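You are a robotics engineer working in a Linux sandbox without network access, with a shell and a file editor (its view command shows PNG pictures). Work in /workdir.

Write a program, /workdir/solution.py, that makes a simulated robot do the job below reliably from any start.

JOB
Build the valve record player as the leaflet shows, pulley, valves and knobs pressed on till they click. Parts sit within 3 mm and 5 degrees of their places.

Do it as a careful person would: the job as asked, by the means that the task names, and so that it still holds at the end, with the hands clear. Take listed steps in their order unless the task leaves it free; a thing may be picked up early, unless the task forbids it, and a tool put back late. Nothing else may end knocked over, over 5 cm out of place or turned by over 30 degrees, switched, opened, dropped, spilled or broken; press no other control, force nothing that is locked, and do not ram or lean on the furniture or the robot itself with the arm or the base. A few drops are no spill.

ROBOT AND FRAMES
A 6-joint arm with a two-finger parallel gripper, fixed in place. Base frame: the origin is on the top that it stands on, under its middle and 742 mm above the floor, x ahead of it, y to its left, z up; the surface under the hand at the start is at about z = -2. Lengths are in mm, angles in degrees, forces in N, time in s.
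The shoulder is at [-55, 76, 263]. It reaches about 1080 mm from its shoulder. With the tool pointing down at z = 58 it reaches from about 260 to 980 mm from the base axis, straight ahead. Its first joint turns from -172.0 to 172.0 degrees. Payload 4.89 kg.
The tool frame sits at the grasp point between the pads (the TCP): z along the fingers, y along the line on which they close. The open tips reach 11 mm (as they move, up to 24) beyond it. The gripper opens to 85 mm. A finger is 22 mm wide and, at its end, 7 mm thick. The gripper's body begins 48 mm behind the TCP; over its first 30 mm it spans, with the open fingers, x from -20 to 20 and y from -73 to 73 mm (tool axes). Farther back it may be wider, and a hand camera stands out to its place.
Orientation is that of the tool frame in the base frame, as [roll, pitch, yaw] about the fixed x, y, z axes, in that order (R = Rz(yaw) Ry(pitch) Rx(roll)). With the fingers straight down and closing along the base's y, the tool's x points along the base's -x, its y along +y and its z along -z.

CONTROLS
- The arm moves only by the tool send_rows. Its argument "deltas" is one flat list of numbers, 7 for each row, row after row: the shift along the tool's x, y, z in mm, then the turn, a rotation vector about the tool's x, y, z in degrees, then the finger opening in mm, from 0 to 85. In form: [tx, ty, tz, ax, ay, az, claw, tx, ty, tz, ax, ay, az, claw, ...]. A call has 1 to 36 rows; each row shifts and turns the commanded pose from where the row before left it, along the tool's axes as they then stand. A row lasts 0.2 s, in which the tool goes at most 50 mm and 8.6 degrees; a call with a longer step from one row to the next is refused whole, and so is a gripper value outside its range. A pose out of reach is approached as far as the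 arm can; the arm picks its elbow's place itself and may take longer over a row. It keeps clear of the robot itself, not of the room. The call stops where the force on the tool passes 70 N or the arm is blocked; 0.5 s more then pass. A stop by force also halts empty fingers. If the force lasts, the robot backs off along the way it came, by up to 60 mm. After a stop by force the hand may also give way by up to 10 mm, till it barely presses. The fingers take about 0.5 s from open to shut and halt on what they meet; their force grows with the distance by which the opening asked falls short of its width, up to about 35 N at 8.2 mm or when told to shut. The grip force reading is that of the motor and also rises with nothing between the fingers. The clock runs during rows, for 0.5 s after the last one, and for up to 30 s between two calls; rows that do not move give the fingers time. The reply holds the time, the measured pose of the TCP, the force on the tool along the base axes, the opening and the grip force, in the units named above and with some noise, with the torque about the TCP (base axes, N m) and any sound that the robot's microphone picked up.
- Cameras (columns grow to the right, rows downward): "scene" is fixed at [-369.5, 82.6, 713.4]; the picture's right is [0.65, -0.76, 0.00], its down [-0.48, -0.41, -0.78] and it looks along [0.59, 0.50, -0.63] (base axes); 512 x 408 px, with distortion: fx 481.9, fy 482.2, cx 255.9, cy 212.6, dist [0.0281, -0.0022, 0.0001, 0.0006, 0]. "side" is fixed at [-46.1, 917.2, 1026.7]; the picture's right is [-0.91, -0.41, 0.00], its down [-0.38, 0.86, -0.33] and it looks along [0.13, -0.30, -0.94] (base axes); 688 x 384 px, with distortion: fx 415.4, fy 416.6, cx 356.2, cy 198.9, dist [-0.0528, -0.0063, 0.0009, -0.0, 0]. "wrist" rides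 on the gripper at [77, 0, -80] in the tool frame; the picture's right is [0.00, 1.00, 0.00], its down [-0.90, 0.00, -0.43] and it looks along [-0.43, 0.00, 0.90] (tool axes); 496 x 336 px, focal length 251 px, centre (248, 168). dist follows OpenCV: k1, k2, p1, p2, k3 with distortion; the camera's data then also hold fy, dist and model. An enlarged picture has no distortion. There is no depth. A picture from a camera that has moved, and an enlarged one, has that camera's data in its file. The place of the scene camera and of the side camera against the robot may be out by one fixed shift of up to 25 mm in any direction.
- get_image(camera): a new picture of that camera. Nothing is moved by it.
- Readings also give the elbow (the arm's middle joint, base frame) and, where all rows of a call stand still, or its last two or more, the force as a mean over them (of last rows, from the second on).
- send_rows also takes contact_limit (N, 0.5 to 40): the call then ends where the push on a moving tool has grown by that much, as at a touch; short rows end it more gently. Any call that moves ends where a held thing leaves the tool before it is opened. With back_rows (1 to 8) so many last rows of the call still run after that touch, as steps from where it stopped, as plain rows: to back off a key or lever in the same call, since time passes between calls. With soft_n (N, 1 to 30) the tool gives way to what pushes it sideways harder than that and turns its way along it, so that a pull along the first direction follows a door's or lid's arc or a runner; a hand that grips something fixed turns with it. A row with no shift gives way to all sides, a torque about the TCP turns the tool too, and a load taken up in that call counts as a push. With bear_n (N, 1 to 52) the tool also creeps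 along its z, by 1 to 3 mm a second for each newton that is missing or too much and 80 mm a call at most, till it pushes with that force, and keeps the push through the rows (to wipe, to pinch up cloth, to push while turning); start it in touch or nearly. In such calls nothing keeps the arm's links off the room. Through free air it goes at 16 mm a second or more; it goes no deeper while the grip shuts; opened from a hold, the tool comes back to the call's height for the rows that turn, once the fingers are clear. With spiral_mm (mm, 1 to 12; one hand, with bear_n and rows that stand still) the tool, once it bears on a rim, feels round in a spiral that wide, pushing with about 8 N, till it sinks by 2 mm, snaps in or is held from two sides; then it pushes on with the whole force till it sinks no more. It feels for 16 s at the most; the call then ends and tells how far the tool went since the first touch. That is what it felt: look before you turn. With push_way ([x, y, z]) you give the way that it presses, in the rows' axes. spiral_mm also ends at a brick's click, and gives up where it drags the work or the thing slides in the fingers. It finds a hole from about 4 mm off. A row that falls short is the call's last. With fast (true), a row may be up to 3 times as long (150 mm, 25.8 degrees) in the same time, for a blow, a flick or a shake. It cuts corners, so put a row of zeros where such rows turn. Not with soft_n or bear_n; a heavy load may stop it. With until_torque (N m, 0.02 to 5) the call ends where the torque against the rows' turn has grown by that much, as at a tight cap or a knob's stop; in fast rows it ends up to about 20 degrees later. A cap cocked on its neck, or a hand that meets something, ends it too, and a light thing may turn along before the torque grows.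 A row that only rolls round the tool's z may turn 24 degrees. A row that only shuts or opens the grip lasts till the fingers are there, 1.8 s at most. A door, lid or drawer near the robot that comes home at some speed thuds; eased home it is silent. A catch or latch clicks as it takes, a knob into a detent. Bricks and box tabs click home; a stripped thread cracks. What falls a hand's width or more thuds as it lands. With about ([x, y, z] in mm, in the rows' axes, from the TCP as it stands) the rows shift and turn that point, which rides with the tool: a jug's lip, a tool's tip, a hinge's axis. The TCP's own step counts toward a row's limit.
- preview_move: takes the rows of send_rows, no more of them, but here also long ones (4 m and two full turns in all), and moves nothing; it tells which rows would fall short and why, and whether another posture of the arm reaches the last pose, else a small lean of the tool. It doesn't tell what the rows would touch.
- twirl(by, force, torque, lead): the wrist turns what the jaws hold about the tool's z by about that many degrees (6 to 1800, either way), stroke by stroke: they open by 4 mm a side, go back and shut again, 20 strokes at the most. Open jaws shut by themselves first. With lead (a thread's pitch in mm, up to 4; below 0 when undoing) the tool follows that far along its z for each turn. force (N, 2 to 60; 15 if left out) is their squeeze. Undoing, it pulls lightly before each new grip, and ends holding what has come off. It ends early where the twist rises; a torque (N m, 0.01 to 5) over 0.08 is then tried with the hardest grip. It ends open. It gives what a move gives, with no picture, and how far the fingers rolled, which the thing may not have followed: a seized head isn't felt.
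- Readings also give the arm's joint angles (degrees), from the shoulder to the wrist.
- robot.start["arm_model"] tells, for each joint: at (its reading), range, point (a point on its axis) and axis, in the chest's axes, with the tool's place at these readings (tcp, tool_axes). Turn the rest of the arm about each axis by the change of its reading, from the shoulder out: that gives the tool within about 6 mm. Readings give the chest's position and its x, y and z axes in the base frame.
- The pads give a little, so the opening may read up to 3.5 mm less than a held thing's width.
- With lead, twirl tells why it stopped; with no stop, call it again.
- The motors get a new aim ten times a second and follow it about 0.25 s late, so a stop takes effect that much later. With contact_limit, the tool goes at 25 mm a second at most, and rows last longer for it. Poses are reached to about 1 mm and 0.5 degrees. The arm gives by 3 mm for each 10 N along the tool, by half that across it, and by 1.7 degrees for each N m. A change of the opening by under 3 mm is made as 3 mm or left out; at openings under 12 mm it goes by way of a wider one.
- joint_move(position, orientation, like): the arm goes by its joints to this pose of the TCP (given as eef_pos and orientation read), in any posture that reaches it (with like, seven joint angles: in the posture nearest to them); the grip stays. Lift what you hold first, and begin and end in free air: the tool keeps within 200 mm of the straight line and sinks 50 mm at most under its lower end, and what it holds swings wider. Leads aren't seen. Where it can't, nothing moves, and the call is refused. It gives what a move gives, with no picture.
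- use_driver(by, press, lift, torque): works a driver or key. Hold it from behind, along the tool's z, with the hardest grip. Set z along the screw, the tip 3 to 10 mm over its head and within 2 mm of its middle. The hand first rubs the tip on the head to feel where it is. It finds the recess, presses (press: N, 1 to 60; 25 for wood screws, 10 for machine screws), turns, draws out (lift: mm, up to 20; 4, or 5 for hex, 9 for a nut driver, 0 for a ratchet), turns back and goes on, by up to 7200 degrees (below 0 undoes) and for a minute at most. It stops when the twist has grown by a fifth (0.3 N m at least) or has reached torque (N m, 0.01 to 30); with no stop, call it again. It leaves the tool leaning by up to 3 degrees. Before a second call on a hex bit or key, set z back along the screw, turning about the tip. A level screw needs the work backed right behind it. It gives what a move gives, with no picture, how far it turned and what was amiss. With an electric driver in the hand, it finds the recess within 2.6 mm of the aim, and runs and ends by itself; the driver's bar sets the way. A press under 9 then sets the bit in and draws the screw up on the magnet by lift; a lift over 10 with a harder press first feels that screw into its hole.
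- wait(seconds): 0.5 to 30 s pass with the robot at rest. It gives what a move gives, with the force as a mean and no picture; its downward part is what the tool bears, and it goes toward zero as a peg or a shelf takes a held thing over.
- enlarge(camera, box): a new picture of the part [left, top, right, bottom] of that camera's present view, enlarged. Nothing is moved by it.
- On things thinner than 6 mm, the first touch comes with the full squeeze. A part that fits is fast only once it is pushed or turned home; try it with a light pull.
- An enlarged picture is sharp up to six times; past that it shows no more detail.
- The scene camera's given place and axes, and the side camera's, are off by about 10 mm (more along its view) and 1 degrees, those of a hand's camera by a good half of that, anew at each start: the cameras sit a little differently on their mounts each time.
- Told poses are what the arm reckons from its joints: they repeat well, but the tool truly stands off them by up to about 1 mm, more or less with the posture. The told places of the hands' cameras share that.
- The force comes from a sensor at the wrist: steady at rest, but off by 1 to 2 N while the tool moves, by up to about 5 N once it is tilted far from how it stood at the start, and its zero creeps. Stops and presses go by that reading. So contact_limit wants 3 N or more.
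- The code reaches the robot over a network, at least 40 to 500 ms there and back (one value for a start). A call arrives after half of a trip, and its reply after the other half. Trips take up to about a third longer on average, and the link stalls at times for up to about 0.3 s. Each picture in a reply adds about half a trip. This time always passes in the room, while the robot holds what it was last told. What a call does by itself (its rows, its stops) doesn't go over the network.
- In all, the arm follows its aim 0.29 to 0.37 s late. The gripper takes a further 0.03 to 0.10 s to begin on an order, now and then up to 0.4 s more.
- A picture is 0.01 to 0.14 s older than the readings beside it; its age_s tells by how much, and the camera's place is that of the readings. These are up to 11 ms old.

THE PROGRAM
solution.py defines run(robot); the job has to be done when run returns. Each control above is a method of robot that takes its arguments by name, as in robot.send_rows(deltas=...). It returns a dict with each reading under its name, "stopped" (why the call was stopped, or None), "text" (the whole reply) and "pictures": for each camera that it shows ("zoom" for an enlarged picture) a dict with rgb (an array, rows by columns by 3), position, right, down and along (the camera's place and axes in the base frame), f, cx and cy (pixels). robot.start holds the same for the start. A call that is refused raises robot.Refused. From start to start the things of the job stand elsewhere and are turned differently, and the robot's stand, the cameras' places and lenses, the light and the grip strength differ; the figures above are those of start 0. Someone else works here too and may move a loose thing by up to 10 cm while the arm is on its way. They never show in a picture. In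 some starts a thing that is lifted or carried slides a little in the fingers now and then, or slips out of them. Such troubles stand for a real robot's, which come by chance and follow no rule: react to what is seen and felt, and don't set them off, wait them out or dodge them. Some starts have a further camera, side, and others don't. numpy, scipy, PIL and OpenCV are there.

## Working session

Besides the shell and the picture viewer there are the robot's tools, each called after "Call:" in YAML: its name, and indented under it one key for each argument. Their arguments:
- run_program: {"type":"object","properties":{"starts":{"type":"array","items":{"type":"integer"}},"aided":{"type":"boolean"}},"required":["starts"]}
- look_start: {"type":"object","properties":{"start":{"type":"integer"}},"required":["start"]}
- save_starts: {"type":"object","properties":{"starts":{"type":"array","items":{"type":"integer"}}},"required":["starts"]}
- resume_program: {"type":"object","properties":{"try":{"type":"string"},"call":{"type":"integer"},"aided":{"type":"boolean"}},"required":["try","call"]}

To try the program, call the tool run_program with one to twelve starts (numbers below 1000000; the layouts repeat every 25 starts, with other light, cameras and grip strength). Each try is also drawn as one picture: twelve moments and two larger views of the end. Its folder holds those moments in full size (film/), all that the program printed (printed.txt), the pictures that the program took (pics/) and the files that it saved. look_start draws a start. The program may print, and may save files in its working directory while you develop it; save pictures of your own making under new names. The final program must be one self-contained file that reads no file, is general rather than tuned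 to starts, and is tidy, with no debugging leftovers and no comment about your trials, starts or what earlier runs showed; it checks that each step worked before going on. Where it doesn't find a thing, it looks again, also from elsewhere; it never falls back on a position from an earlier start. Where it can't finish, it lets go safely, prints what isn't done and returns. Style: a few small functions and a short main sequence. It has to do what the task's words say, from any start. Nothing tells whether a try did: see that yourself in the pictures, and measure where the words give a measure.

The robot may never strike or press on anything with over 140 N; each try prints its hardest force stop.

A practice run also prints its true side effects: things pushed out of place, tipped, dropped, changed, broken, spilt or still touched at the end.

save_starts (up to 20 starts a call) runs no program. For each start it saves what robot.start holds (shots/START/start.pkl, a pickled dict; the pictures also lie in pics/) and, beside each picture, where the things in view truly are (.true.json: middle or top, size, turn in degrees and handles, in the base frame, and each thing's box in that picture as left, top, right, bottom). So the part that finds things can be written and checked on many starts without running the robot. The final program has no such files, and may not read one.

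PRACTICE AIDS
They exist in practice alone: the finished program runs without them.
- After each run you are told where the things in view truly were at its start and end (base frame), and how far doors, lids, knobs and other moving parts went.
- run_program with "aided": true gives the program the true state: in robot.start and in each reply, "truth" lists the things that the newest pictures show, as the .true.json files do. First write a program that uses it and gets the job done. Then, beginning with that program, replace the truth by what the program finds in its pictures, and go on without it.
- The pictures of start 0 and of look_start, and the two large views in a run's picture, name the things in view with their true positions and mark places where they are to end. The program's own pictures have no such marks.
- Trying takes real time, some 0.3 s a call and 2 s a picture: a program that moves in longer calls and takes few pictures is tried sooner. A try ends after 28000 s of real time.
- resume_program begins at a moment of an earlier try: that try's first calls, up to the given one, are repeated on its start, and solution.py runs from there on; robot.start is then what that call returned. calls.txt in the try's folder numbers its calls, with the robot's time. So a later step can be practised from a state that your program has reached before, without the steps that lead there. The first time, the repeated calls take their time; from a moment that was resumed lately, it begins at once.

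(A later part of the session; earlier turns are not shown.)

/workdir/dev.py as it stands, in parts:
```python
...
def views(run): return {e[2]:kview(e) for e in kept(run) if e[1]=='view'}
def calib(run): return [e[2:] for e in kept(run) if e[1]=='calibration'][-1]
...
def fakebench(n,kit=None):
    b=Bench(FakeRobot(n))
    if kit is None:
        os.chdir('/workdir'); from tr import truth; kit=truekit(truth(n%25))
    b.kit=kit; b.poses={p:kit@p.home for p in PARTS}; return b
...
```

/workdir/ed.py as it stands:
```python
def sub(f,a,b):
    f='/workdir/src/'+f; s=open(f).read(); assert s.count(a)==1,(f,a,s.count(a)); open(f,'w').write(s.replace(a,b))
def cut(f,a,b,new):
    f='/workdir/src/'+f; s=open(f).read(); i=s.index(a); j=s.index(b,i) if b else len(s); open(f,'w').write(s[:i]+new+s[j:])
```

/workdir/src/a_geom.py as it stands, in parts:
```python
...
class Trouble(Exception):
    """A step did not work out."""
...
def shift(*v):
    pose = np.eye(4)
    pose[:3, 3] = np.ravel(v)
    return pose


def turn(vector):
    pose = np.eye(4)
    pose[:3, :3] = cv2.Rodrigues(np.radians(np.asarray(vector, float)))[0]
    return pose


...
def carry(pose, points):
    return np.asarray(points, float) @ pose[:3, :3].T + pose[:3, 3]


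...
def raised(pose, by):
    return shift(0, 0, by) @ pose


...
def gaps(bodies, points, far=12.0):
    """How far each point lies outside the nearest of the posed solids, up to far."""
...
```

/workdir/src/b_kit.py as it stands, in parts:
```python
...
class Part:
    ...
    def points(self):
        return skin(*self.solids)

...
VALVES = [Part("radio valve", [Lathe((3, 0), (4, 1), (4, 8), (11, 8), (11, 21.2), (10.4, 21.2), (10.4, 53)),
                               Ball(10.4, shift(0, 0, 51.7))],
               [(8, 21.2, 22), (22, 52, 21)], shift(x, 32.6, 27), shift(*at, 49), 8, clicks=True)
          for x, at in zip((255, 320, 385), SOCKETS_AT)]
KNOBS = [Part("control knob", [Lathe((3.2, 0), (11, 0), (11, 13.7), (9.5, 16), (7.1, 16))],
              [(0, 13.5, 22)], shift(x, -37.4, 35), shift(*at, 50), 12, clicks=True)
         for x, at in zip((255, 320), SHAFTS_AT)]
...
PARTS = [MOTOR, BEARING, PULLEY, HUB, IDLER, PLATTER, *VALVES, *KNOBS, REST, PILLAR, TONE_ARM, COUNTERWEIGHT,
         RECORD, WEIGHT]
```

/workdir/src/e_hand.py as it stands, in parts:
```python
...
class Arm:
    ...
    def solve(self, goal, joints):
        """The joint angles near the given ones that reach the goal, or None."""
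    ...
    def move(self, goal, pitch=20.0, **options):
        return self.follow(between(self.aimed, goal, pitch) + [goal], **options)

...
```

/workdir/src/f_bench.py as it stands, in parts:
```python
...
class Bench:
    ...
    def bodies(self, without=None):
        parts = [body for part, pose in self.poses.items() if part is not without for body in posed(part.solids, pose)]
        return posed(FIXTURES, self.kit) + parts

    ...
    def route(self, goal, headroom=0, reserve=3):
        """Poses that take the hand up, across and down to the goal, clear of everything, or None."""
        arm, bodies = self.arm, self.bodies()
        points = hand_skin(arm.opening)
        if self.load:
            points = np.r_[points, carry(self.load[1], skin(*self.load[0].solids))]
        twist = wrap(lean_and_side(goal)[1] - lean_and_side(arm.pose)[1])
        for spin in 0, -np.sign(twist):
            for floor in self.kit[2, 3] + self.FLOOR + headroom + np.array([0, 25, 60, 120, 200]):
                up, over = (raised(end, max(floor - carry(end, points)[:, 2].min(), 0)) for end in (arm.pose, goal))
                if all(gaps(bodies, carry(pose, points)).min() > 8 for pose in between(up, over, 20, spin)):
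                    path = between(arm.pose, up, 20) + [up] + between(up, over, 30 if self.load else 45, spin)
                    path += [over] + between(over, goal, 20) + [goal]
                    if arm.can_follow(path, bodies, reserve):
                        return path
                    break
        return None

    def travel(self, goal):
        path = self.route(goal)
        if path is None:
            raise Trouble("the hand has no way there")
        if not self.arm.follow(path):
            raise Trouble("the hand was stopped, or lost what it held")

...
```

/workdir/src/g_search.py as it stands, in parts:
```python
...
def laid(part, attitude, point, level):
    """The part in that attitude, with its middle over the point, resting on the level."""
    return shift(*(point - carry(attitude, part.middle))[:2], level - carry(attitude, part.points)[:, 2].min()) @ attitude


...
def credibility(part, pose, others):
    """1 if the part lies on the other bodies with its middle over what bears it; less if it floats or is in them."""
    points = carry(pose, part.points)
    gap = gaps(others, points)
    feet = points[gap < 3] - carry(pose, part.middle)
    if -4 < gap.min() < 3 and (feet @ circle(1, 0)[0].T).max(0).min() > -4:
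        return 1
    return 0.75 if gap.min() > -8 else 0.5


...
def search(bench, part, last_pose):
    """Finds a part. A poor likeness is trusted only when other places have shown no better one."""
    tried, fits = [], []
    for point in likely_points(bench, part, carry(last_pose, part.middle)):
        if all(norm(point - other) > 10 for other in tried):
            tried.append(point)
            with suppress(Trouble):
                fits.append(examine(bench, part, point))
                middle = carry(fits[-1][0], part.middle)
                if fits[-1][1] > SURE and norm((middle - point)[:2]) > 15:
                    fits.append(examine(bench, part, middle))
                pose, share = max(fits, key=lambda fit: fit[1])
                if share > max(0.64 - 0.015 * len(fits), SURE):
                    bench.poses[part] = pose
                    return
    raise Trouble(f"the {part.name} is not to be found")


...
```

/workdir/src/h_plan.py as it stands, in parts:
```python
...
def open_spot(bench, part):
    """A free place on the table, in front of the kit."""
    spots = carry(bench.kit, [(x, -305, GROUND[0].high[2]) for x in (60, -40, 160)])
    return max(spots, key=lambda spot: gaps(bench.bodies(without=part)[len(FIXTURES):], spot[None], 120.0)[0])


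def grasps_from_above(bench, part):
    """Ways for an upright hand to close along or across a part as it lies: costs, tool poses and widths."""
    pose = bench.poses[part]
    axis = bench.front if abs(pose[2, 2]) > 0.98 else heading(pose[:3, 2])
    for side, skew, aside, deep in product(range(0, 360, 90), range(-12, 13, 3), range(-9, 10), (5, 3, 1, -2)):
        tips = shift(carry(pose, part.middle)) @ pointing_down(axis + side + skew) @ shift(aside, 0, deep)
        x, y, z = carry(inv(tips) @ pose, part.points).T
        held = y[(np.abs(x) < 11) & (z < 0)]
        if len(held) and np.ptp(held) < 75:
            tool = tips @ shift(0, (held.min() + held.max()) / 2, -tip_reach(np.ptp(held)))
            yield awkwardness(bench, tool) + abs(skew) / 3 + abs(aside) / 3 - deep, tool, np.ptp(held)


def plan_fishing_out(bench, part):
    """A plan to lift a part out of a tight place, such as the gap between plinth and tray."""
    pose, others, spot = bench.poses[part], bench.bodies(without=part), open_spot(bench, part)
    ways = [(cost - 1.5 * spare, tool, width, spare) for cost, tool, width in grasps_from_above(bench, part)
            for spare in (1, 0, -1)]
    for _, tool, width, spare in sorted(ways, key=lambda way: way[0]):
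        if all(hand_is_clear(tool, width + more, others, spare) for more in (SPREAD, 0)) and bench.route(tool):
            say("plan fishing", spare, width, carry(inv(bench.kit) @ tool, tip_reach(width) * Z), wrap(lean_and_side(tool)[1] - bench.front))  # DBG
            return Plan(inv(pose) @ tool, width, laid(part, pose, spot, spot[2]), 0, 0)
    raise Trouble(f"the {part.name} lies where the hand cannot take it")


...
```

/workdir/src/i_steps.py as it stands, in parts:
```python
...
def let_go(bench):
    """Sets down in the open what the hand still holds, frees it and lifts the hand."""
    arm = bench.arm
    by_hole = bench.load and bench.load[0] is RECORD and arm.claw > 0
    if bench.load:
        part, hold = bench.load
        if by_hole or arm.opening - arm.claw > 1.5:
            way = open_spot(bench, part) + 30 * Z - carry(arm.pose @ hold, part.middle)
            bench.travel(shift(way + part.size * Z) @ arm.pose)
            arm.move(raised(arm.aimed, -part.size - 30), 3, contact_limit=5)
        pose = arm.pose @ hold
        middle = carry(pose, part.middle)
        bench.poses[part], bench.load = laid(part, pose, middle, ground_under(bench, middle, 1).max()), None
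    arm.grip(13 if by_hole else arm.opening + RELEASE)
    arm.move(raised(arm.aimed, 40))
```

Call:
run_program:
  starts: [3,5,8,9,12,13,15,17,18,19]
  aided: true

```text
start 3: the program ran to its end; ended at 2538 s after 1384 calls; force stops 0; side effects: none; picture: runs/036_start3/film.png
truly, at the start (base frame, mm): main bearing middle [55.0, 456.0, 28.0], turned -93.0 degrees; spindle hub middle [-26.0, 462.0, 34.0], turned 31.0 degrees; drive motor middle [51.0, 391.0, 60.0], turned -93.0 degrees; vinyl single middle [313.0, 944.0, 48.0], turned -93.0 degrees; idler wheel middle [125.0, 453.0, 41.0], turned -93.0 degrees; arm pillar middle [334.0, 442.0, 49.0], turned -93.0 degrees; platter middle [126.0, 953.0, 34.0], turned -93.0 degrees; record weight middle [188.0, 319.0, 45.0], turned -93.0 degrees; tone arm middle [75.0, 671.0, 29.0], turned -3.0 degrees; arm rest middle [331.0, 377.0, 50.0], turned -93.0 degrees; counterweight middle [328.0, 312.0, 42.0], turned -93.0 degrees; motor pulley middle [48.0, 326.0, 41.0], turned -93.0 degrees; radio valve middle [264.0, 446.0, 58.0], turned -93.0 degrees; radio valve middle [261.0, 381.0, 58.0], turned -93.0 degrees; radio valve middle [258.0, 316.0, 58.0], turned -93.0 degrees; control knob middle [194.0, 449.0, 43.0], turned -93.0 degrees
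truly, at the end (base frame, mm): main bearing middle [245.0, 702.0, 40.0], turned -97.0 degrees; spindle hub middle [245.0, 702.0, 65.0], turned -10.0 degrees; drive motor middle [336.0, 786.0, 48.0], turned -63.0 degrees; vinyl single middle [245.0, 702.0, 77.0], turned -166.0 degrees; idler wheel middle [326.0, 763.0, 67.0], turned -48.0 degrees; arm pillar middle [306.0, 577.0, 61.0], turned -33.0 degrees; platter middle [245.0, 701.0, 74.0], turned -90.0 degrees; record weight middle [245.0, 702.0, 88.0], turned -26.0 degrees; tone arm middle [245.0, 580.0, 87.0], turned -92.0 degrees; arm rest middle [211.0, 582.0, 61.0], turned -92.0 degrees; counterweight middle [337.0, 576.0, 90.0], turned -93.0 degrees; motor pulley middle [336.0, 786.0, 67.0], turned -63.0 degrees; radio valve middle [335.0, 524.0, 80.0], turned -93.0 degrees; radio valve middle [293.0, 526.0, 80.0], turned -93.0 degrees; radio valve middle [251.0, 527.0, 81.0], turned -81.0 degrees; control knob middle [207.0, 530.0, 58.0], turned 92.0 degrees
Setback with the spindle hub: test drop.
Setback with the platter: test drop.
Setback with the radio valve: test drop.
Setback with the control knob: test drop.
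Setback with the record: test drop.
Setback with the record: the record has slipped.
Setback with the record: the record has slipped.
Setback with the record weight: test drop.
The record player is built.

start 5: the program ran to its end; ended at 1009 s after 830 calls; force stops 0; side effects: rp valve2 is still touched; picture: runs/036_start5/film.png
truly, at the start (base frame, mm): main bearing middle [19.0, 356.0, 13.0], turned -135.0 degrees; spindle hub middle [8.0, 496.0, 34.0], turned -95.0 degrees; drive motor middle [85.0, 368.0, 60.0], turned -85.0 degrees; vinyl single middle [272.0, 950.0, 48.0], turned -85.0 degrees; idler wheel middle [150.0, 438.0, 41.0], turned -85.0 degrees; arm pillar middle [359.0, 455.0, 49.0], turned -85.0 degrees; platter middle [85.0, 935.0, 34.0], turned -85.0 degrees; record weight middle [230.0, 314.0, 45.0], turned -85.0 degrees; tone arm middle [72.0, 648.0, 29.0], turned 5.0 degrees; arm rest middle [364.0, 390.0, 50.0], turned -85.0 degrees; counterweight middle [369.0, 326.0, 42.0], turned -85.0 degrees; motor pulley middle [90.0, 303.0, 41.0], turned -85.0 degrees; radio valve middle [289.0, 450.0, 58.0], turned -85.0 degrees; radio valve middle [294.0, 385.0, 58.0], turned -85.0 degrees; radio valve middle [300.0, 320.0, 58.0], turned -85.0 degrees; control knob middle [219.0, 444.0, 43.0], turned -85.0 degrees
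truly, at the end (base frame, mm): main bearing middle [236.0, 701.0, 40.0], turned -135.0 degrees; spindle hub middle [237.0, 701.0, 65.0], turned -106.0 degrees; drive motor middle [315.0, 797.0, 48.0], turned -55.0 degrees; vinyl single middle [272.0, 950.0, 48.0], turned -85.0 degrees; idler wheel middle [309.0, 773.0, 67.0], turned -40.0 degrees; arm pillar middle [359.0, 455.0, 49.0], turned -85.0 degrees; platter middle [237.0, 701.0, 74.0], turned -160.0 degrees; record weight middle [230.0, 314.0, 45.0], turned -85.0 degrees; tone arm middle [72.0, 648.0, 29.0], turned 5.0 degrees; arm rest middle [364.0, 391.0, 50.0], turned -85.0 degrees; counterweight middle [370.0, 326.0, 42.0], turned -85.0 degrees; motor pulley middle [315.0, 797.0, 67.0], turned -55.0 degrees; radio valve middle [349.0, 536.0, 80.0], turned -85.0 degrees; radio valve middle [307.0, 532.0, 80.0], turned -85.0 degrees; radio valve middle [313.0, 495.0, 118.0], turned 94.0 degrees; control knob middle [219.0, 444.0, 43.0], turned -85.0 degrees
Setback with the main bearing: test drop.
Setback with the radio valve: test drop.
Setback with the radio valve: the hand has no way there.
Stopped: the hand has no way there. Not done: radio valve, control knob, control knob, arm rest, arm pillar, tone arm, counterweight, record, record weight.

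start 8: the program ran to its end; ended at 1527 s after 1076 calls; force stops 3, the hardest at 94 N; side effects: rp knob0 on the floor; rp valve2 broken; picture: runs/036_start8/film.png
truly, at the start (base frame, mm): main bearing middle [277.0, 350.0, 13.0], turned -93.0 degrees; spindle hub middle [233.0, 293.0, 34.0], turned 14.0 degrees; drive motor middle [280.0, 254.0, 60.0], turned -137.0 degrees; vinyl single middle [851.0, 473.0, 48.0], turned -137.0 degrees; idler wheel middle [376.0, 248.0, 41.0], turned -137.0 degrees; arm pillar middle [520.0, 96.0, 49.0], turned -137.0 degrees; platter middle [722.0, 610.0, 34.0], turned -137.0 degrees; record weight middle [329.0, 108.0, 45.0], turned -137.0 degrees; tone arm middle [490.0, 440.0, 29.0], turned -47.0 degrees; arm rest middle [473.0, 51.0, 50.0], turned -137.0 degrees; counterweight middle [426.0, 6.0, 42.0], turned -137.0 degrees; motor pulley middle [233.0, 210.0, 41.0], turned -137.0 degrees; radio valve middle [472.0, 147.0, 58.0], turned -137.0 degrees; radio valve middle [425.0, 102.0, 58.0], turned -137.0 degrees; radio valve middle [378.0, 57.0, 58.0], turned -137.0 degrees; control knob middle [424.0, 197.0, 43.0], turned -137.0 degrees
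truly, at the end (base frame, mm): main bearing middle [536.0, 490.0, 52.0], turned -150.0 degrees; spindle hub middle [535.0, 490.0, 76.0], turned -45.0 degrees; drive motor middle [601.0, 385.0, 59.0], turned -162.0 degrees; vinyl single middle [851.0, 473.0, 48.0], turned -137.0 degrees; idler wheel middle [581.0, 399.0, 79.0], turned -135.0 degrees; arm pillar middle [520.0, 96.0, 49.0], turned -137.0 degrees; platter middle [535.0, 490.0, 86.0], turned 167.0 degrees; record weight middle [329.0, 108.0, 45.0], turned -137.0 degrees; tone arm middle [474.0, 472.0, 17.0], turned -37.0 degrees; arm rest middle [473.0, 51.0, 50.0], turned -137.0 degrees; counterweight middle [426.0, 6.0, 42.0], turned -137.0 degrees; motor pulley middle [601.0, 385.0, 79.0], turned 168.0 degrees; radio valve middle [344.0, 438.0, 95.0], turned 168.0 degrees; radio valve middle [351.0, 476.0, 94.0], turned 171.0 degrees; radio valve middle [6940.0, -2249.0, -60729.0], turned 160.0 degrees; control knob middle [-143.0, 2214.0, -731.0], turned -74.0 degrees
Setback with the idler wheel: test drop.
Setback with the radio valve: test drop.
Setback with the control knob: test drop.
Setback with the control knob: the hand was stopped on its way.
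Setback with the control knob: the hand was stopped, or lost what it held.
Stopped: the hand was stopped, or lost what it held. Not done: control knob, arm rest, arm pillar, tone arm, counterweight, record, record weight.

start 9: the program ran to its end; ended at 2125 s after 1201 calls; force stops 0; side effects: none; picture: runs/036_start9/film.png
truly, at the start (base frame, mm): main bearing middle [-15.0, 407.0, 10.0], turned 101.0 degrees; spindle hub middle [132.0, 310.0, 45.0], turned -83.0 degrees; drive motor middle [54.0, 367.0, 60.0], turned -83.0 degrees; vinyl single middle [219.0, 956.0, 48.0], turned -83.0 degrees; idler wheel middle [116.0, 439.0, 41.0], turned -83.0 degrees; arm pillar middle [378.0, 531.0, 11.0], turned 11.0 degrees; platter middle [32.0, 933.0, 34.0], turned -83.0 degrees; record weight middle [201.0, 319.0, 45.0], turned -83.0 degrees; tone arm middle [31.0, 646.0, 29.0], turned 7.0 degrees; arm rest middle [332.0, 400.0, 50.0], turned -83.0 degrees; counterweight middle [340.0, 336.0, 42.0], turned -83.0 degrees; motor pulley middle [62.0, 302.0, 41.0], turned -83.0 degrees; radio valve middle [255.0, 456.0, 58.0], turned -83.0 degrees; radio valve middle [263.0, 392.0, 58.0], turned -83.0 degrees; radio valve middle [271.0, 327.0, 58.0], turned -83.0 degrees; control knob middle [186.0, 448.0, 43.0], turned -83.0 degrees
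truly, at the end (base frame, mm): main bearing middle [192.0, 705.0, 40.0], turned 164.0 degrees; spindle hub middle [192.0, 705.0, 65.0], turned -38.0 degrees; drive motor middle [268.0, 804.0, 48.0], turned 130.0 degrees; vinyl single middle [193.0, 705.0, 77.0], turned -128.0 degrees; idler wheel middle [262.0, 780.0, 67.0], turned -162.0 degrees; arm pillar middle [273.0, 593.0, 61.0], turned -102.0 degrees; platter middle [192.0, 705.0, 74.0], turned -98.0 degrees; record weight middle [192.0, 706.0, 88.0], turned -23.0 degrees; tone arm middle [214.0, 585.0, 87.0], turned -82.0 degrees; arm rest middle [179.0, 581.0, 61.0], turned -83.0 degrees; counterweight middle [304.0, 597.0, 90.0], turned -83.0 degrees; motor pulley middle [268.0, 804.0, 67.0], turned -53.0 degrees; radio valve middle [311.0, 545.0, 80.0], turned -83.0 degrees; radio valve middle [269.0, 540.0, 80.0], turned -83.0 degrees; radio valve middle [227.0, 535.0, 80.0], turned -83.0 degrees; control knob middle [184.0, 530.0, 58.0], turned -85.0 degrees
Setback with the drive motor: test drop.
Setback with the main bearing: test drop.
Setback with the idler wheel: test drop.
Setback with the record: test drop.
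Setback with the record: the record has slipped.
The record player is built.

start 12: the program ran to its end; ended at 2014 s after 1610 calls; force stops 0; side effects: none; picture: runs/036_start12/film.png
truly, at the start (base frame, mm): main bearing middle [-1.0, 491.0, 22.0], turned -141.0 degrees; spindle hub middle [85.0, 518.0, 32.0], turned 84.0 degrees; drive motor middle [54.0, 366.0, 60.0], turned -84.0 degrees; vinyl single middle [223.0, 954.0, 48.0], turned -84.0 degrees; idler wheel middle [117.0, 438.0, 41.0], turned -84.0 degrees; arm pillar middle [325.0, 462.0, 49.0], turned -84.0 degrees; platter middle [37.0, 933.0, 34.0], turned -84.0 degrees; record weight middle [201.0, 317.0, 45.0], turned -84.0 degrees; tone arm middle [33.0, 645.0, 29.0], turned 6.0 degrees; arm rest middle [332.0, 397.0, 50.0], turned -84.0 degrees; counterweight middle [340.0, 333.0, 42.0], turned -84.0 degrees; motor pulley middle [62.0, 301.0, 41.0], turned -84.0 degrees; radio valve middle [256.0, 454.0, 58.0], turned -84.0 degrees; radio valve middle [263.0, 389.0, 58.0], turned -84.0 degrees; radio valve middle [270.0, 325.0, 58.0], turned -84.0 degrees; control knob middle [186.0, 446.0, 43.0], turned -84.0 degrees
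truly, at the end (base frame, mm): main bearing middle [195.0, 704.0, 40.0], turned -150.0 degrees; spindle hub middle [195.0, 705.0, 65.0], turned 175.0 degrees; drive motor middle [271.0, 802.0, 48.0], turned -57.0 degrees; vinyl single middle [195.0, 705.0, 77.0], turned -77.0 degrees; idler wheel middle [265.0, 778.0, 67.0], turned -39.0 degrees; arm pillar middle [275.0, 590.0, 61.0], turned -24.0 degrees; platter middle [195.0, 705.0, 74.0], turned -159.0 degrees; record weight middle [195.0, 705.0, 88.0], turned -84.0 degrees; tone arm middle [216.0, 583.0, 87.0], turned -84.0 degrees; arm rest middle [181.0, 579.0, 61.0], turned 96.0 degrees; counterweight middle [307.0, 594.0, 90.0], turned -84.0 degrees; motor pulley middle [271.0, 802.0, 67.0], turned -53.0 degrees; radio valve middle [312.0, 542.0, 80.0], turned -84.0 degrees; radio valve middle [271.0, 537.0, 80.0], turned -83.0 degrees; radio valve middle [229.0, 533.0, 80.0], turned -84.0 degrees; control knob middle [185.0, 528.0, 58.0], turned -87.0 degrees
Setback with the drive motor: the drive motor has been moved.
Setback with the drive motor: test drop.
Setback with the arm rest: test drop.
Setback with the tone arm: test drop.
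The record player is built.

start 13: the program ran to its end; ended at 1805 s after 1166 calls; force stops 0; side effects: none; picture: runs/036_start13/film.png
truly, at the start (base frame, mm): main bearing middle [404.0, 296.0, 10.0], turned -150.0 degrees; spindle hub middle [482.0, 254.0, 43.0], turned -37.0 degrees; drive motor middle [361.0, 170.0, 60.0], turned -138.0 degrees; vinyl single middle [937.0, 377.0, 48.0], turned -138.0 degrees; idler wheel middle [456.0, 162.0, 41.0], turned -138.0 degrees; arm pillar middle [598.0, 6.0, 49.0], turned -138.0 degrees; platter middle [810.0, 516.0, 34.0], turned -138.0 degrees; record weight middle [407.0, 22.0, 45.0], turned -138.0 degrees; tone arm middle [575.0, 351.0, 29.0], turned -48.0 degrees; arm rest middle [550.0, -38.0, 50.0], turned -138.0 degrees; counterweight middle [502.0, -81.0, 42.0], turned -138.0 degrees; motor pulley middle [313.0, 126.0, 41.0], turned -138.0 degrees; radio valve middle [551.0, 58.0, 58.0], turned -138.0 degrees; radio valve middle [503.0, 14.0, 58.0], turned -138.0 degrees; radio valve middle [455.0, -30.0, 58.0], turned -138.0 degrees; control knob middle [504.0, 110.0, 43.0], turned -138.0 degrees
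truly, at the end (base frame, mm): main bearing middle [718.0, 254.0, 40.0], turned 177.0 degrees; spindle hub middle [718.0, 254.0, 65.0], turned -40.0 degrees; drive motor middle [842.0, 249.0, 48.0], turned -108.0 degrees; vinyl single middle [718.0, 254.0, 77.0], turned -129.0 degrees; idler wheel middle [819.0, 240.0, 67.0], turned -105.0 degrees; arm pillar middle [673.0, 122.0, 61.0], turned -78.0 degrees; platter middle [718.0, 254.0, 74.0], turned -135.0 degrees; record weight middle [717.0, 254.0, 88.0], turned 154.0 degrees; tone arm middle [632.0, 166.0, 87.0], turned -138.0 degrees; arm rest middle [609.0, 192.0, 61.0], turned 44.0 degrees; counterweight middle [694.0, 98.0, 90.0], turned -112.0 degrees; motor pulley middle [842.0, 249.0, 67.0], turned -107.0 degrees; radio valve middle [655.0, 64.0, 80.0], turned -138.0 degrees; radio valve middle [628.0, 95.0, 80.0], turned 12.0 degrees; radio valve middle [598.0, 126.0, 80.0], turned -138.0 degrees; control knob middle [569.0, 159.0, 58.0], turned -138.0 degrees
Setback with the idler wheel: the idler wheel has been moved.
Setback with the platter: test drop.
Setback with the radio valve: test drop.
Setback with the radio valve: the radio valve has been moved.
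Setback with the control knob: test drop.
Setback with the arm rest: the hand was stopped, or lost what it held.
Setback with the counterweight: test drop.
Setback with the record weight: test drop.
The record player is built.

start 15: the program ran to its end; ended at 1608 s after 1401 calls; force stops 0; side effects: none; picture: runs/036_start15/film.png
truly, at the start (base frame, mm): main bearing middle [97.0, 443.0, 22.0], turned -67.0 degrees; spindle hub middle [22.0, 420.0, 34.0], turned 9.0 degrees; drive motor middle [72.0, 310.0, 60.0], turned -94.0 degrees; vinyl single middle [348.0, 856.0, 48.0], turned -94.0 degrees; idler wheel middle [146.0, 370.0, 41.0], turned -94.0 degrees; arm pillar middle [356.0, 354.0, 49.0], turned -94.0 degrees; platter middle [161.0, 870.0, 34.0], turned -94.0 degrees; record weight middle [206.0, 235.0, 45.0], turned -94.0 degrees; tone arm middle [103.0, 589.0, 29.0], turned -4.0 degrees; arm rest middle [351.0, 289.0, 50.0], turned -94.0 degrees; counterweight middle [346.0, 224.0, 42.0], turned -94.0 degrees; motor pulley middle [67.0, 246.0, 41.0], turned -94.0 degrees; radio valve middle [286.0, 359.0, 58.0], turned -94.0 degrees; radio valve middle [281.0, 294.0, 58.0], turned -94.0 degrees; radio valve middle [276.0, 229.0, 58.0], turned -94.0 degrees; control knob middle [216.0, 364.0, 43.0], turned -94.0 degrees
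truly, at the end (base frame, mm): main bearing middle [274.0, 616.0, 40.0], turned -72.0 degrees; spindle hub middle [274.0, 616.0, 65.0], turned 5.0 degrees; drive motor middle [367.0, 698.0, 48.0], turned -41.0 degrees; vinyl single middle [273.0, 616.0, 77.0], turned -91.0 degrees; idler wheel middle [356.0, 675.0, 67.0], turned -50.0 degrees; arm pillar middle [332.0, 489.0, 61.0], turned -34.0 degrees; platter middle [274.0, 616.0, 74.0], turned -95.0 degrees; record weight middle [273.0, 616.0, 88.0], turned -94.0 degrees; tone arm middle [272.0, 494.0, 87.0], turned -95.0 degrees; arm rest middle [237.0, 497.0, 61.0], turned -94.0 degrees; counterweight middle [363.0, 487.0, 90.0], turned -99.0 degrees; motor pulley middle [367.0, 698.0, 67.0], turned -49.0 degrees; radio valve middle [358.0, 435.0, 80.0], turned -94.0 degrees; radio valve middle [317.0, 438.0, 80.0], turned -94.0 degrees; radio valve middle [275.0, 441.0, 80.0], turned -94.0 degrees; control knob middle [231.0, 445.0, 58.0], turned -100.0 degrees
Setback with the drive motor: the drive motor has been moved.
Setback with the counterweight: test drop.
The record player is built.

start 17: the program ran to its end; ended at 1238 s after 916 calls; force stops 0; side effects: none; picture: runs/036_start17/film.png
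truly, at the start (base frame, mm): main bearing middle [16.0, 380.0, 13.0], turned 133.0 degrees; spindle hub middle [155.0, 309.0, 45.0], turned -83.0 degrees; drive motor middle [78.0, 366.0, 60.0], turned -83.0 degrees; vinyl single middle [244.0, 954.0, 48.0], turned -83.0 degrees; idler wheel middle [140.0, 438.0, 41.0], turned -83.0 degrees; arm pillar middle [399.0, 539.0, 11.0], turned -170.0 degrees; platter middle [57.0, 932.0, 34.0], turned -83.0 degrees; record weight middle [225.0, 318.0, 45.0], turned -83.0 degrees; tone arm middle [55.0, 645.0, 29.0], turned 7.0 degrees; arm rest middle [356.0, 399.0, 50.0], turned -83.0 degrees; counterweight middle [364.0, 334.0, 42.0], turned -83.0 degrees; motor pulley middle [86.0, 301.0, 41.0], turned -83.0 degrees; radio valve middle [279.0, 455.0, 58.0], turned -83.0 degrees; radio valve middle [286.0, 390.0, 58.0], turned -83.0 degrees; radio valve middle [294.0, 326.0, 58.0], turned -83.0 degrees; control knob middle [209.0, 447.0, 43.0], turned -83.0 degrees
truly, at the end (base frame, mm): main bearing middle [218.0, 705.0, 40.0], turned 123.0 degrees; spindle hub middle [217.0, 705.0, 65.0], turned -82.0 degrees; drive motor middle [292.0, 802.0, 48.0], turned -53.0 degrees; vinyl single middle [218.0, 705.0, 77.0], turned -77.0 degrees; idler wheel middle [287.0, 779.0, 67.0], turned -38.0 degrees; arm pillar middle [298.0, 592.0, 61.0], turned -12.0 degrees; platter middle [218.0, 705.0, 74.0], turned -159.0 degrees; record weight middle [217.0, 705.0, 88.0], turned -83.0 degrees; tone arm middle [238.0, 584.0, 87.0], turned -83.0 degrees; arm rest middle [203.0, 580.0, 61.0], turned -83.0 degrees; counterweight middle [330.0, 595.0, 90.0], turned -83.0 degrees; motor pulley middle [292.0, 802.0, 67.0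], turned -53.0 degrees; radio valve middle [334.0, 543.0, 80.0], turned -83.0 degrees; radio valve middle [293.0, 538.0, 80.0], turned -83.0 degrees; radio valve middle [252.0, 533.0, 80.0], turned -83.0 degrees; control knob middle [208.0, 528.0, 58.0], turned -83.0 degrees
Setback with the main bearing: test drop.
Setback with the tone arm: test drop.
Setback with the tone arm: the hand was stopped, or lost what it held.
The record player is built.

start 18: the program ran to its end; ended at 985 s after 1015 calls; force stops 0; side effects: rp record is still touched; picture: runs/036_start18/film.png
truly, at the start (base frame, mm): main bearing middle [23.0, 512.0, 13.0], turned -140.0 degrees; spindle hub middle [103.0, 486.0, 43.0], turned -103.0 degrees; drive motor middle [83.0, 349.0, 60.0], turned -91.0 degrees; vinyl single middle [327.0, 909.0, 48.0], turned -91.0 degrees; idler wheel middle [154.0, 412.0, 41.0], turned -91.0 degrees; arm pillar middle [364.0, 409.0, 49.0], turned -91.0 degrees; platter middle [139.0, 913.0, 34.0], turned -91.0 degrees; record weight middle [222.0, 281.0, 45.0], turned -91.0 degrees; tone arm middle [98.0, 628.0, 29.0], turned -1.0 degrees; arm rest middle [363.0, 344.0, 50.0], turned -91.0 degrees; counterweight middle [362.0, 279.0, 42.0], turned -91.0 degrees; motor pulley middle [82.0, 284.0, 41.0], turned -91.0 degrees; radio valve middle [294.0, 410.0, 58.0], turned -91.0 degrees; radio valve middle [293.0, 345.0, 58.0], turned -91.0 degrees; radio valve middle [292.0, 280.0, 58.0], turned -91.0 degrees; control knob middle [224.0, 411.0, 43.0], turned -91.0 degrees
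truly, at the end (base frame, mm): main bearing middle [267.0, 666.0, 40.0], turned -140.0 degrees; spindle hub middle [267.0, 666.0, 65.0], turned -104.0 degrees; drive motor middle [355.0, 753.0, 48.0], turned -61.0 degrees; vinyl single middle [267.0, 666.0, 215.0], turned -83.0 degrees; idler wheel middle [346.0, 730.0, 67.0], turned -46.0 degrees; arm pillar middle [332.0, 543.0, 61.0], turned -135.0 degrees; platter middle [267.0, 665.0, 74.0], turned -107.0 degrees; record weight middle [222.0, 281.0, 45.0], turned -91.0 degrees; tone arm middle [272.0, 544.0, 87.0], turned -91.0 degrees; arm rest middle [237.0, 544.0, 61.0], turned -91.0 degrees; counterweight middle [364.0, 543.0, 90.0], turned -91.0 degrees; motor pulley middle [355.0, 753.0, 67.0], turned -61.0 degrees; radio valve middle [362.0, 490.0, 80.0], turned -91.0 degrees; radio valve middle [320.0, 491.0, 80.0], turned -91.0 degrees; radio valve middle [278.0, 492.0, 80.0], turned -91.0 degrees; control knob middle [234.0, 492.0, 58.0], turned -91.0 degrees
Setback with the platter: test drop.
Setback with the record: the hand has no way there.
Stopped: the hand has no way there. Not done: record, record weight.

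start 19: the program ran to its end; ended at 1672 s after 1179 calls; force stops 0; side effects: none; picture: runs/036_start19/film.png
truly, at the start (base frame, mm): main bearing middle [383.0, 261.0, 10.0], turned 35.0 degrees; spindle hub middle [357.0, 62.0, 45.0], turned -139.0 degrees; drive motor middle [360.0, 157.0, 60.0], turned -139.0 degrees; vinyl single middle [941.0, 350.0, 48.0], turned -139.0 degrees; idler wheel middle [455.0, 147.0, 41.0], turned -139.0 degrees; arm pillar middle [592.0, -12.0, 49.0], turned -139.0 degrees; platter middle [818.0, 492.0, 34.0], turned -139.0 degrees; record weight middle [403.0, 9.0, 45.0], turned -139.0 degrees; tone arm middle [578.0, 333.0, 29.0], turned -49.0 degrees; arm rest middle [543.0, -55.0, 50.0], turned -139.0 degrees; counterweight middle [494.0, -97.0, 42.0], turned -139.0 degrees; motor pulley middle [311.0, 115.0, 41.0], turned -139.0 degrees; radio valve middle [547.0, 41.0, 58.0], turned -139.0 degrees; radio valve middle [498.0, -2.0, 58.0], turned -139.0 degrees; radio valve middle [448.0, -44.0, 58.0], turned -139.0 degrees; control knob middle [501.0, 94.0, 43.0], turned -139.0 degrees
truly, at the end (base frame, mm): main bearing middle [719.0, 232.0, 40.0], turned -5.0 degrees; spindle hub middle [719.0, 232.0, 65.0], turned -139.0 degrees; drive motor middle [842.0, 224.0, 48.0], turned -109.0 degrees; vinyl single middle [719.0, 232.0, 77.0], turned -130.0 degrees; idler wheel middle [819.0, 216.0, 67.0], turned -94.0 degrees; arm pillar middle [671.0, 101.0, 61.0], turned 161.0 degrees; platter middle [719.0, 232.0, 74.0], turned -139.0 degrees; record weight middle [718.0, 232.0, 88.0], turned -139.0 degrees; tone arm middle [631.0, 147.0, 87.0], turned -139.0 degrees; arm rest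 middle [608.0, 173.0, 61.0], turned -139.0 degrees; counterweight middle [692.0, 78.0, 90.0], turned -146.0 degrees; motor pulley middle [842.0, 224.0, 67.0], turned -96.0 degrees; radio valve middle [652.0, 44.0, 80.0], turned 68.0 degrees; radio valve middle [624.0, 76.0, 80.0], turned -139.0 degrees; radio valve middle [596.0, 107.0, 80.0], turned -139.0 degrees; control knob middle [568.0, 141.0, 58.0], turned -79.0 degrees
Setback with the main bearing: test drop.
Setback with the motor pulley: test drop.
Setback with the radio valve: test drop.
Setback with the control knob: test drop.
Setback with the tone arm: the tone arm has been moved.
Setback with the tone arm: the hand was stopped on its way.
Setback with the counterweight: test drop.
The record player is built.
```

```bash
cd /workdir && echo == 18; tail -n 22 runs/036_start18/log.txt | sed 's/  */ /g' | cut -c1-150; tail -n 12 runs/036_start18/calls.txt; echo == 5; grep -v " view " runs/036_start5/log.txt | tail -n 24 | sed 's/  */ /g' | cut -c1-150;  tail -n 8 runs/036_start5/calls.txt
```

```text
== 18
 951.7 . [288.7 847.1 246.7] [-0.53 0.06 0.99] 29.2 0.0 
 951.7 view 86 record 0.92 real 2582
 951.7 off [-245.5 56.02 47. ] [-0.3 0.02 -0. ] true (-0.8 0.6 -0.2) tilt 0
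 955.9 . [164. 546.4 329.7] [-0.8 -0.33 -0.08] 29.2 0.0 
 957.4 . [ 4.5 539.4 353.3] [0.1 1.8 1. ] 29.2 0.1 
 959.0 . [-74.4 577.4 450.1] [-0.1 2.5 3. ] 29.2 0.1 
 960.6 . [-37.6 655.6 522. ] [-0.9 1.5 5. ] 29.2 0.0 
 962.1 . [ 82.2 705.7 506.8] [-0.7 0.3 5.5] 29.2 0.1 
 963.7 . [215.1 656. 430.9] [-1.5 -1.2 4.1] 29.2 0.0 
 964.8 . [215.1 656.1 431. ] [-1.42 -1.04 4.05] 32.0 0.0 
 964.8 record 0 14 3
 972.1 . [216.7 850.9 87. ] [-1.6 -3. 1.8] 32.0 0.0 
 973.0 . [216.9 850.8 72.1] [-1.5 -2.7 2.4] 32.0 0.0 
 973.0 aim [-0.38 0.04 0.34]
 975.2 . [241.5 863.8 62.2] [-1.9 -3.2 1.8] 32.0 0.0 
 976.5 . [241.5 864.2 62.5] [-1.47 -3.23 3.2 ] 4.5 25.4 
 976.5 record put 0 35.0
 981.0 . [183.1 609.1 145.6] [-1.9 -2.7 2.6] 30.0 0.0 
 982.3 . [183.1 608.9 145. ] [-1.96 -2.97 2.75] 2.8 24.1 
 982.3 TROUBLE injected record 16 19 [ 57.32 -81.81 144.78]
 982.3 TROUBLE the hand has no way there
 984.6 . [183. 609.1 245.5] [-1.6 -3. 1.8] 2.8 23.4 
1004 964.8 s send_rows
1005 967.7 s preview_move
1006 967.8 s preview_move
1007 972.1 s send_rows
1008 973.0 s joint_move
1009 975.2 s send_rows
1010 976.5 s send_rows
1011 976.6 s preview_move
1012 976.7 s preview_move
1013 981.0 s send_rows
1014 982.3 s send_rows
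1015 984.6 s send_rows
== 5
 903.0 TROUBLE test drop
 904.3 . [273.6 476.6 133.4] [-0.24 0.15 0.19] 20.0 0.2 
 906.0 . [273.3 476.4 173.2] [ 0.1 -0.2 0.2] 20.0 0.0 
 906.0 SEARCH radio valve
 908.2 . [308.6 479.7 181.9] [0.53 0.12 0.75] 20.0 0.1 
 912.9 . [272.2 468.9 185.9] [-0.67 0.48 0.75] 20.0 0.1 
 912.9 examined [210.23 44.93 38.13] 5.2 -0.39 0.4 true (0.4 17.4 -21.0) tilt 91
 947.6 . [303.7 479.1 299.1] [-0.33 -0.32 -0.08] 20.0 0.0 
 947.6 leads [(0.42, array([212., 60., 27.])), (0.37, array([210., 41., 27.])), (0.14, array([354., -31., 55.])), (0.14, array([236., -31., 55.]))]
 957.1 . [349.1 498. 170.4] [1.06 0.04 0.36] 20.0 0.1 
 961.9 . [312.7 487.8 174.8] [-0.35 0.21 0.82] 20.0 0.0 
 961.9 examined [210.28 63.06 17.96] 90.24 -0.31 0.75 true (0.3 -0.6 -0.8) tilt 91
 961.9 STEP radio valve
 961.9 plan fishing 1 62.11 [214.28 62.98 12.96] -90.46
 994.0 . [312.7 487.7 174.7] [-0.31 0.37 0.91] 76.3 0.0 
1001.0 . [316.1 491.8 70.8] [0.3 0.6 1.1] 76.3 0.0 
1001.0 off [209.81 90.92 18.09] [-0.72 -3.14 0. ] true (0.4 2.5 -0.8) tilt 91
1002.5 . [314. 492.4 56.4] [0.1 0.6 1.1] 76.3 0.0 
1004.5 . [313.9 492.5 31.9] [ 0.3 -0.4 1.4] 76.3 0.1 
1005.5 . [313.9 492.5 32. ] [ 0.1 -0.3 1.5] 76.3 0.1 
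1005.5 aim [-0.06 -0.24 0.04]
1006.9 . [313.9 492.4 32.1] [ 0.51 -0.41 1.58] 62.5 23.4 
1006.9 TROUBLE the hand has no way there
1009.4 . [313.7 492.1 132.3] [ 0.3 0.8 -0.1] 62.5 23.1 
823 994.2 s preview_move
824 1001.0 s send_rows
825 1001.3 s enlarge
826 1002.5 s joint_move
827 1004.5 s send_rows
828 1005.5 s joint_move
829 1006.9 s send_rows
830 1009.4 s send_rows
```

```bash
cd /workdir && n=$(grep -n "injected control" runs/036_start8/log.txt | head -1 | cut -d: -f1); tail -n +$n runs/036_start8/log.txt | grep -E "TROUBLE|examined|plan|stopped|heard|entered|STEP" | sed 's/  */ /g' | cut -c1-220 | head -30
```

```text
1077.1 TROUBLE injected control knob 12 15 [173.44 -72.13 115.12]
1077.1 TROUBLE test drop
1087.6 examined [173.74 -30.22 58.15] 179.08 -1.21 0.78 true (0.2 1.2 -0.5) tilt 0
1110.5 examined [173.39 -29.45 55.05] 179.71 1.27 0.82 true (0.6 0.4 2.6) tilt 0
1110.5 STEP control knob
1110.5 plan fishing -1 22.01 [173.36 -29.45 54.05] 0.0
1163.8 TROUBLE the hand was stopped on its way
1167.1 . [380.9 525.7 71.9] [-6.8 -3.7 32.7] 21.3 30.8 heard: pop stops so far: 1, the hardest at 94 N
1168.2 . [381. 526. 72.4] [-0.6 -0.7 2.7] 21.3 30.0 stopped in row 3: the force on the tool changed by as much as was asked; the commanded pose now lies on the row's line, as far along as the tool got stops so far: 1, th
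1178.4 . [381.7 524.2 136.7] [-1.25 -0.46 -1.19] 27.9 0.0 heard: thud, thud stops so far: 1, the hardest at 94 N
1178.4 examined [ 66.97 -336.9 38.67] 72.11 27.76 0.28 true (-677.8 -1349.6 -770.1) tilt 90
1217.4 examined [ 159.08 -177.35 18.21] 92.2 -2.81 0.29 true (-876.4 -1715.2 -749.6) tilt 90
1248.9 examined [ 163.04 -173.11 19.57] 76.41 -1.63 0.37 true (-880.4 -1719.5 -750.9) tilt 90
1281.5 examined [ 128.95 -227.36 18.49] 86.3 -1.42 0.33 true (-846.3 -1665.2 -749.9) tilt 90
1322.6 examined [ 128.31 -212.53 18.35] 93.8 -3.04 0.26 true (-845.7 -1680.0 -749.7) tilt 90
1352.6 . [363.6 637.4 133.4] [-1.71 -0.45 -0.14] 27.9 0.1 heard: pop, crash stops so far: 1, the hardest at 94 N
1357.3 examined [ -10.37 -440.21 9.64] 85.13 -2.27 0.37 true (-707.0 -1452.4 -741.0) tilt 90
1395.3 examined [ 142.88 -271.98 10.31] 111.08 1.76 0.33 true (-860.3 -1620.6 -741.7) tilt 90
1427.7 examined [212.07 -66.87 15.18] 178.89 -0.21 0.9 true (-929.4 -1825.7 -746.6) tilt 90
1467.1 examined [212.08 -66.9 15.11] 179.36 0.15 0.83 true (-929.5 -1825.7 -746.5) tilt 90
1467.1 STEP control knob
1467.1 plan fishing -1 21.94 [213.07 -66.9 10.18] 90.0
1514.0 . [380.4 527. 76.8] [-1.6 -2. 1.9] 21.6 32.1 stopped in row 23: the force on the tool passed its limit at 70 N (the readings are from after the stop); the commanded pose is now the measured one stops so far: 2, th
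1514.0 TROUBLE the hand was stopped, or lost what it held
1517.0 . [380.4 525.9 76.7] [-1.3 -1.5 2.9] 21.6 32.4 stopped in row 11: the force on the tool passed its limit at 70 N (the readings are from after the stop); the commanded pose is now the measured one stops so far: 3, 
1521.5 . [380.6 526. 76.5] [-2.5 -1. 3.5] 21.6 31.9 stopped in row 3: the force on the tool changed by as much as was asked; the commanded pose now lies on the row's line, as far along as the tool got stops so far: 3, th
```

```bash
cd /workdir && awk '$1>1140 && $1<1165' runs/036_start8/log.txt | grep -v " view " | sed 's/  */ /g' | cut -c1-110 | tail -n 8; echo; grep -A9 "plan platter" runs/036_start8/log.txt | tail -n 2| cut -c1-110; grep -A12 "plan platter" runs/036_start8/log.txt | tail -n 3 | cut -c1-110; for s in 3 9; do echo == $s; n=$(grep -n "injected record [0-9]" runs/036_start$s/log.txt | head -1 | cut -d: -f1); tail -n +$n runs/036_start$s/log.txt | grep -E "TROUBLE|examined|record spread|held record|TRUE|in hand|STEP" | sed 's/  */ /g' | cut -c1-130 | head -22; done
```

```text
1154.8 . [488.4 246.8 78.1] [-0.7 -0.6 -0.5] 36.0 0.0 
1154.8 aim [0.28 0.32 0.11]
1156.2 . [488.5 246.9 78.2] [-0.62 -0.32 -0.19] 21.9 26.6 
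1161.5 . [378.9 528.5 70. ] [-20.2 -6.8 42.5] 21.3 32.4 
1161.5 in hand [-2.51 -0.1 -0. ] [ 0. -0. -0.] 0.4 true (1.0 -0.8 -8.2) tilt 11
1161.5 SLID [-0.03 -0.13 -4.36] [ 0.01 -0.01 -0. ] 0.6
1163.8 . [379.2 529.4 71.9] [-1.4 -1.1 1. ] 21.3 31.4 the force on the tool passed its limit at 94 N (the read
1163.8 TROUBLE the hand was stopped on its way

 717.1       aim [ 0.07 -0.12  0.08]
 718.6     . [721.9 609.6  59.2] [-0.47 -1.22  0.79] 37.5 28.2 
 722.2     . [667.5 528.4 136.5] [ 0.6 -0.5 -3.1] 37.5 28.0 
 725.7     . [634.1 345.8 154.5] [-0.05 -0.73 -3.48] 37.5 28.2 
 725.7    in hand [ 0.14  0.02 -0.  ] [-0.    0.12 -0.01] 0.67 true (0.4 0.0 -0.2) tilt 0
== 3
1711.0 TROUBLE injected record 14 19 [ 52.38 -84.61 164.48]
1727.2 TROUBLE test drop
1738.6 examined [-2.67 0.05 77.92] 173.78 -8.86 0.44 true (-136.1 0.5 -29.0) tilt 28
1787.9 examined [-139.16 0.83 48.71] 27.85 -0.49 0.66 true (0.4 -0.3 0.2) tilt 28
1827.9 examined [-138.82 0.67 48.99] 28.04 -0.49 0.67 true (0.1 -0.1 -0.1) tilt 28
1827.9 STEP record
1861.2 record spread 24 3 60
1887.2 TRUE record [253.0, 836.0, 49.0] in hand [ 4.63 -2.44 15.57]
1892.6 in hand [ 2.43 -0.83 -0. ] [ 0. -0.01 -0.07] 0.13 true (29.1 136.0 73.6) tilt 28
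1892.6 view 129 held record 0.23 real 4260
1892.6 TROUBLE the record has slipped
1920.3 examined [ 55.51 -266.6 67.57] 52.04 0.24 0.06 true (-191.3 268.3 -18.7) tilt 28
2017.3 examined [-136.08 2.35 49.13] 28.14 -0.36 0.67 true (0.3 -0.6 -0.3) tilt 28
2017.3 STEP record
2050.7 record spread 24 3 90
2072.2 TRUE record [254.0, 835.0, 49.0] in hand [ 2.88 0.27 15.06]
2078.5 in hand [2.3 1.87 0. ] [ 0. -0.01 -0.18] 0.14 true (28.6 132.6 73.0) tilt 29
2078.5 view 145 held record 0.22 real 4527
2078.5 TROUBLE the record has slipped
2107.0 examined [ 27.75 -269.55 73.83] 52.47 5.83 0.06 true (-160.6 271.4 -24.0) tilt 29
2182.9 examined [-133.21 2.32 49.88] 28.69 -0.35 0.68 true (0.4 -0.5 -0.0) tilt 29
2222.9 examined [-133.17 2.6 49.97] 28.76 -0.56 0.69 true (0.4 -0.7 -0.1) tilt 29
== 9
1656.3 TROUBLE injected record 11 19 [-27.72 -63.92 159.6 ]
1673.3 TROUBLE test drop
1685.5 examined [-118.59 23.26 58. ] 0.0 10.0 0.17 true (-13.5 0.6 -7.1) tilt 30
1734.9 examined [-131.35 23.48 51.73] 30.09 -0.85 0.68 true (-0.8 0.4 -0.8) tilt 30
1734.9 STEP record
1768.5 record spread 16 3 60
1792.2 TRUE record [202.0, 834.0, 52.0] in hand [ 2.99 -3.32 19.5 ]
1797.8 in hand [ 2.57 -1.98 0. ] [ 0. 0.01 -0.05] 0.17 true (-5.2 131.1 76.9) tilt 30
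1797.8 view 117 held record 0.26 real 4009
1797.8 TROUBLE the record has slipped
1827.3 examined [ 52.13 -265.62 71.64] 52.4 3.7 0.08 true (-183.0 291.3 -20.7) tilt 30
1904.3 examined [ 0.37 2.61 83.14] 3.83 -2.05 0.18 true (-131.2 23.1 -32.2) tilt 30
1931.4 examined [-130.84 25.02 51.7 ] 30.07 -0.54 0.69 true (-0.0 0.7 -0.8) tilt 30
1971.7 examined [-130.73 24.67 51.81] 30.19 -0.11 0.68 true (-0.2 1.0 -0.9) tilt 30
1971.7 STEP record
2005.3 record spread 16 3 60
2023.2 TRUE record [201.0, 836.0, 52.0] in hand [ 2.07 -0.18 19.73]
2028.8 in hand [2.82 0.45 0. ] [-0. -0.05 0.1 ] 0.33 true (2.4 0.2 1.7) tilt 1
2028.8 view 135 held record 0.73 real 4468
2049.8 examined [ 0.95 -3.1 85.12] 5.14 -0.57 0.89 true (-0.3 -0.1 -0.2) tilt 5
2049.8 STEP record
2083.1 STEP record weight
```

```bash
cd /workdir && cat > t.py <<'E'
from ed import *
sub('g_search.py','''    feet = points[gap < 3] - carry(pose, part.middle)
''','''    feet = points[gap < 3] - middle
    if gaps(others, middle) < -4.5:  # what has been seen is another part
        return 0
''')
sub('g_search.py','''    points = carry(pose, part.points)
    gap = gaps(others, points)''','''    points, middle = carry(pose, part.points), carry(pose, part.middle)
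    gap = gaps(others, points)''')
sub('f_bench.py',"for spin in 0, -np.sign(twist):","for spin in (spin for spin in (0, -1, 1) if abs(twist + 360 * spin) < 400):")
sub('h_plan.py','''def grasps_from_above(''','''def in_the_open(bench, part, pose, grasp):
    """The pose of a part set down on the open spot as it is, but turned so that the hand can get there."""
    spot = open_spot(bench, part)
    for yaw in 0, 45, -45, 90, -90, 180:
        target = laid(part, turn(yaw * Z) @ pose, spot, spot[2])
        if bench.route(target @ grasp, reserve=12):
            return target
    raise Trouble(f"there is no place to set the {part.name} down")


def grasps_from_above(''')
sub('h_plan.py',"pose, others, spot = bench.poses[part], bench.bodies(without=part), open_spot(bench, part)","pose, others = bench.poses[part], bench.bodies(without=part)")
sub('h_plan.py',"laid(part, pose, spot, spot[2]), 0, 0)","in_the_open(bench, part, pose, inv(pose) @ tool), 0, 0)")
sub('i_steps.py','''            way = open_spot(bench, part) + 30 * Z - carry(arm.pose @ hold, part.middle)
            bench.travel(shift(way + part.size * Z) @ arm.pose)
            arm.move(raised(arm.aimed, -part.size - 30), 3, contact_limit=5)
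''','''            with suppress(Trouble):
                bench.travel(raised(in_the_open(bench, part, arm.pose @ hold, inv(hold)) @ inv(hold), 30))
            arm.move(raised(arm.aimed, -35), 3, contact_limit=5)
''')
sub('i_steps.py','''    arm.move(raised(arm.aimed, 40))''','''    arm.move(arm.aimed @ shift(0, 0, -40))''')
sub('i_steps.py','frees it and lifts the hand','frees it and draws the hand back')
E
python3 t.py; cat > t.py <<'E'
from dev import *
np.set_printoptions(suppress=True,precision=1,linewidth=200)
run='036_start5'; kit,mount=calib(run); b=fakebench(5,kit); V=views(run); arm=b.arm
def go(b,path):
    j=b.arm.joints
    for p in path: j=b.arm.solve(p,j)
    b.arm.joints=j; b.arm.pose=b.arm.aimed=path[-1]
part=VALVES[2]; k=PARTS.index(part); b.poses={p:b.kit@(p.seat if i<k else p.home) for i,p in enumerate(PARTS)}
b.poses[part]=V[max(V)].fit
plan=plan_fishing_out(b,part); go(b,b.route(b.poses[part]@plan.grasp)); print(arm.joints)
b.load=part,inv(plan.grasp); pose=b.poses.pop(part); arm.opening=62
r=b.route(raised(plan.target@plan.grasp,18)); print(len(r)); go(b,r); print(arm.joints)
print(credibility(KNOBS[1], b.poses[KNOBS[0]], b.bodies(without=KNOBS[1])), credibility(part,pose,b.bodies()))
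E
python3 t.py; grep -E "TROUBLE" -B4 -A1 runs/036_start19/log.txt | grep -B5 -A1 "stopped on its way" | sed 's/  */ /g' | cut -c1-170;  grep -B6 "idler wheel has been moved" runs/036_start13/log.txt | sed 's/  */ /g' | cut -c1-150
```

```text
plan fishing 0 62.11202282116129 [214.2  59.9  13. ] -89.31726292298652
[ 48.7  34.5   0.  115.4 149.9  90.  133.5]
29
[ 88.6  39.3   0.  102.6 141.9  90.  128.4]
0 1
--
1367.1 in hand [ 1.78 -1.9 0. ] [0. 0.01 0.16] 0.54 true (-1.1 -0.5 2.1) tilt 31
1367.1 SLID [ 1.47 -0.35 1.81] [-0.01 9.82 0.04] 0.8
1367.1 view 116 held tone arm 0.8 real 3494
1371.6 . [501. 434.6 36. ] [0.6 0.9 1.2] 0.0 35.4 the held thing left the tool; the commanded pose is now the measured one
1371.6 TROUBLE the hand was stopped on its way
1372.8 . [501. 434.6 36. ] [0.63 1.2 1.1 ] 8.1 0.1 
 456.1 STEP idler wheel
 456.1 plan idler wheel cost 6.6 w 30.0 tip [0. 0. 1.5] short 0 (0, 0) (0, 45) depth 12 tilt 0
 458.9 . [717. 253.7 171.6] [-0.3 0.02 0.21] 44.0 0.2 
 462.4 . [456.5 161.8 94. ] [0. 0.4 0.4] 44.0 0.1 
 462.4 view 46 idler wheel 0.02 real 1361
 462.4 off [ 255.94 -109.42 35. ] [ 1.41 -1.61 0. ] true (86.6 -32.2 -0.6) tilt 0
 462.4 TROUBLE the idler wheel has been moved
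```

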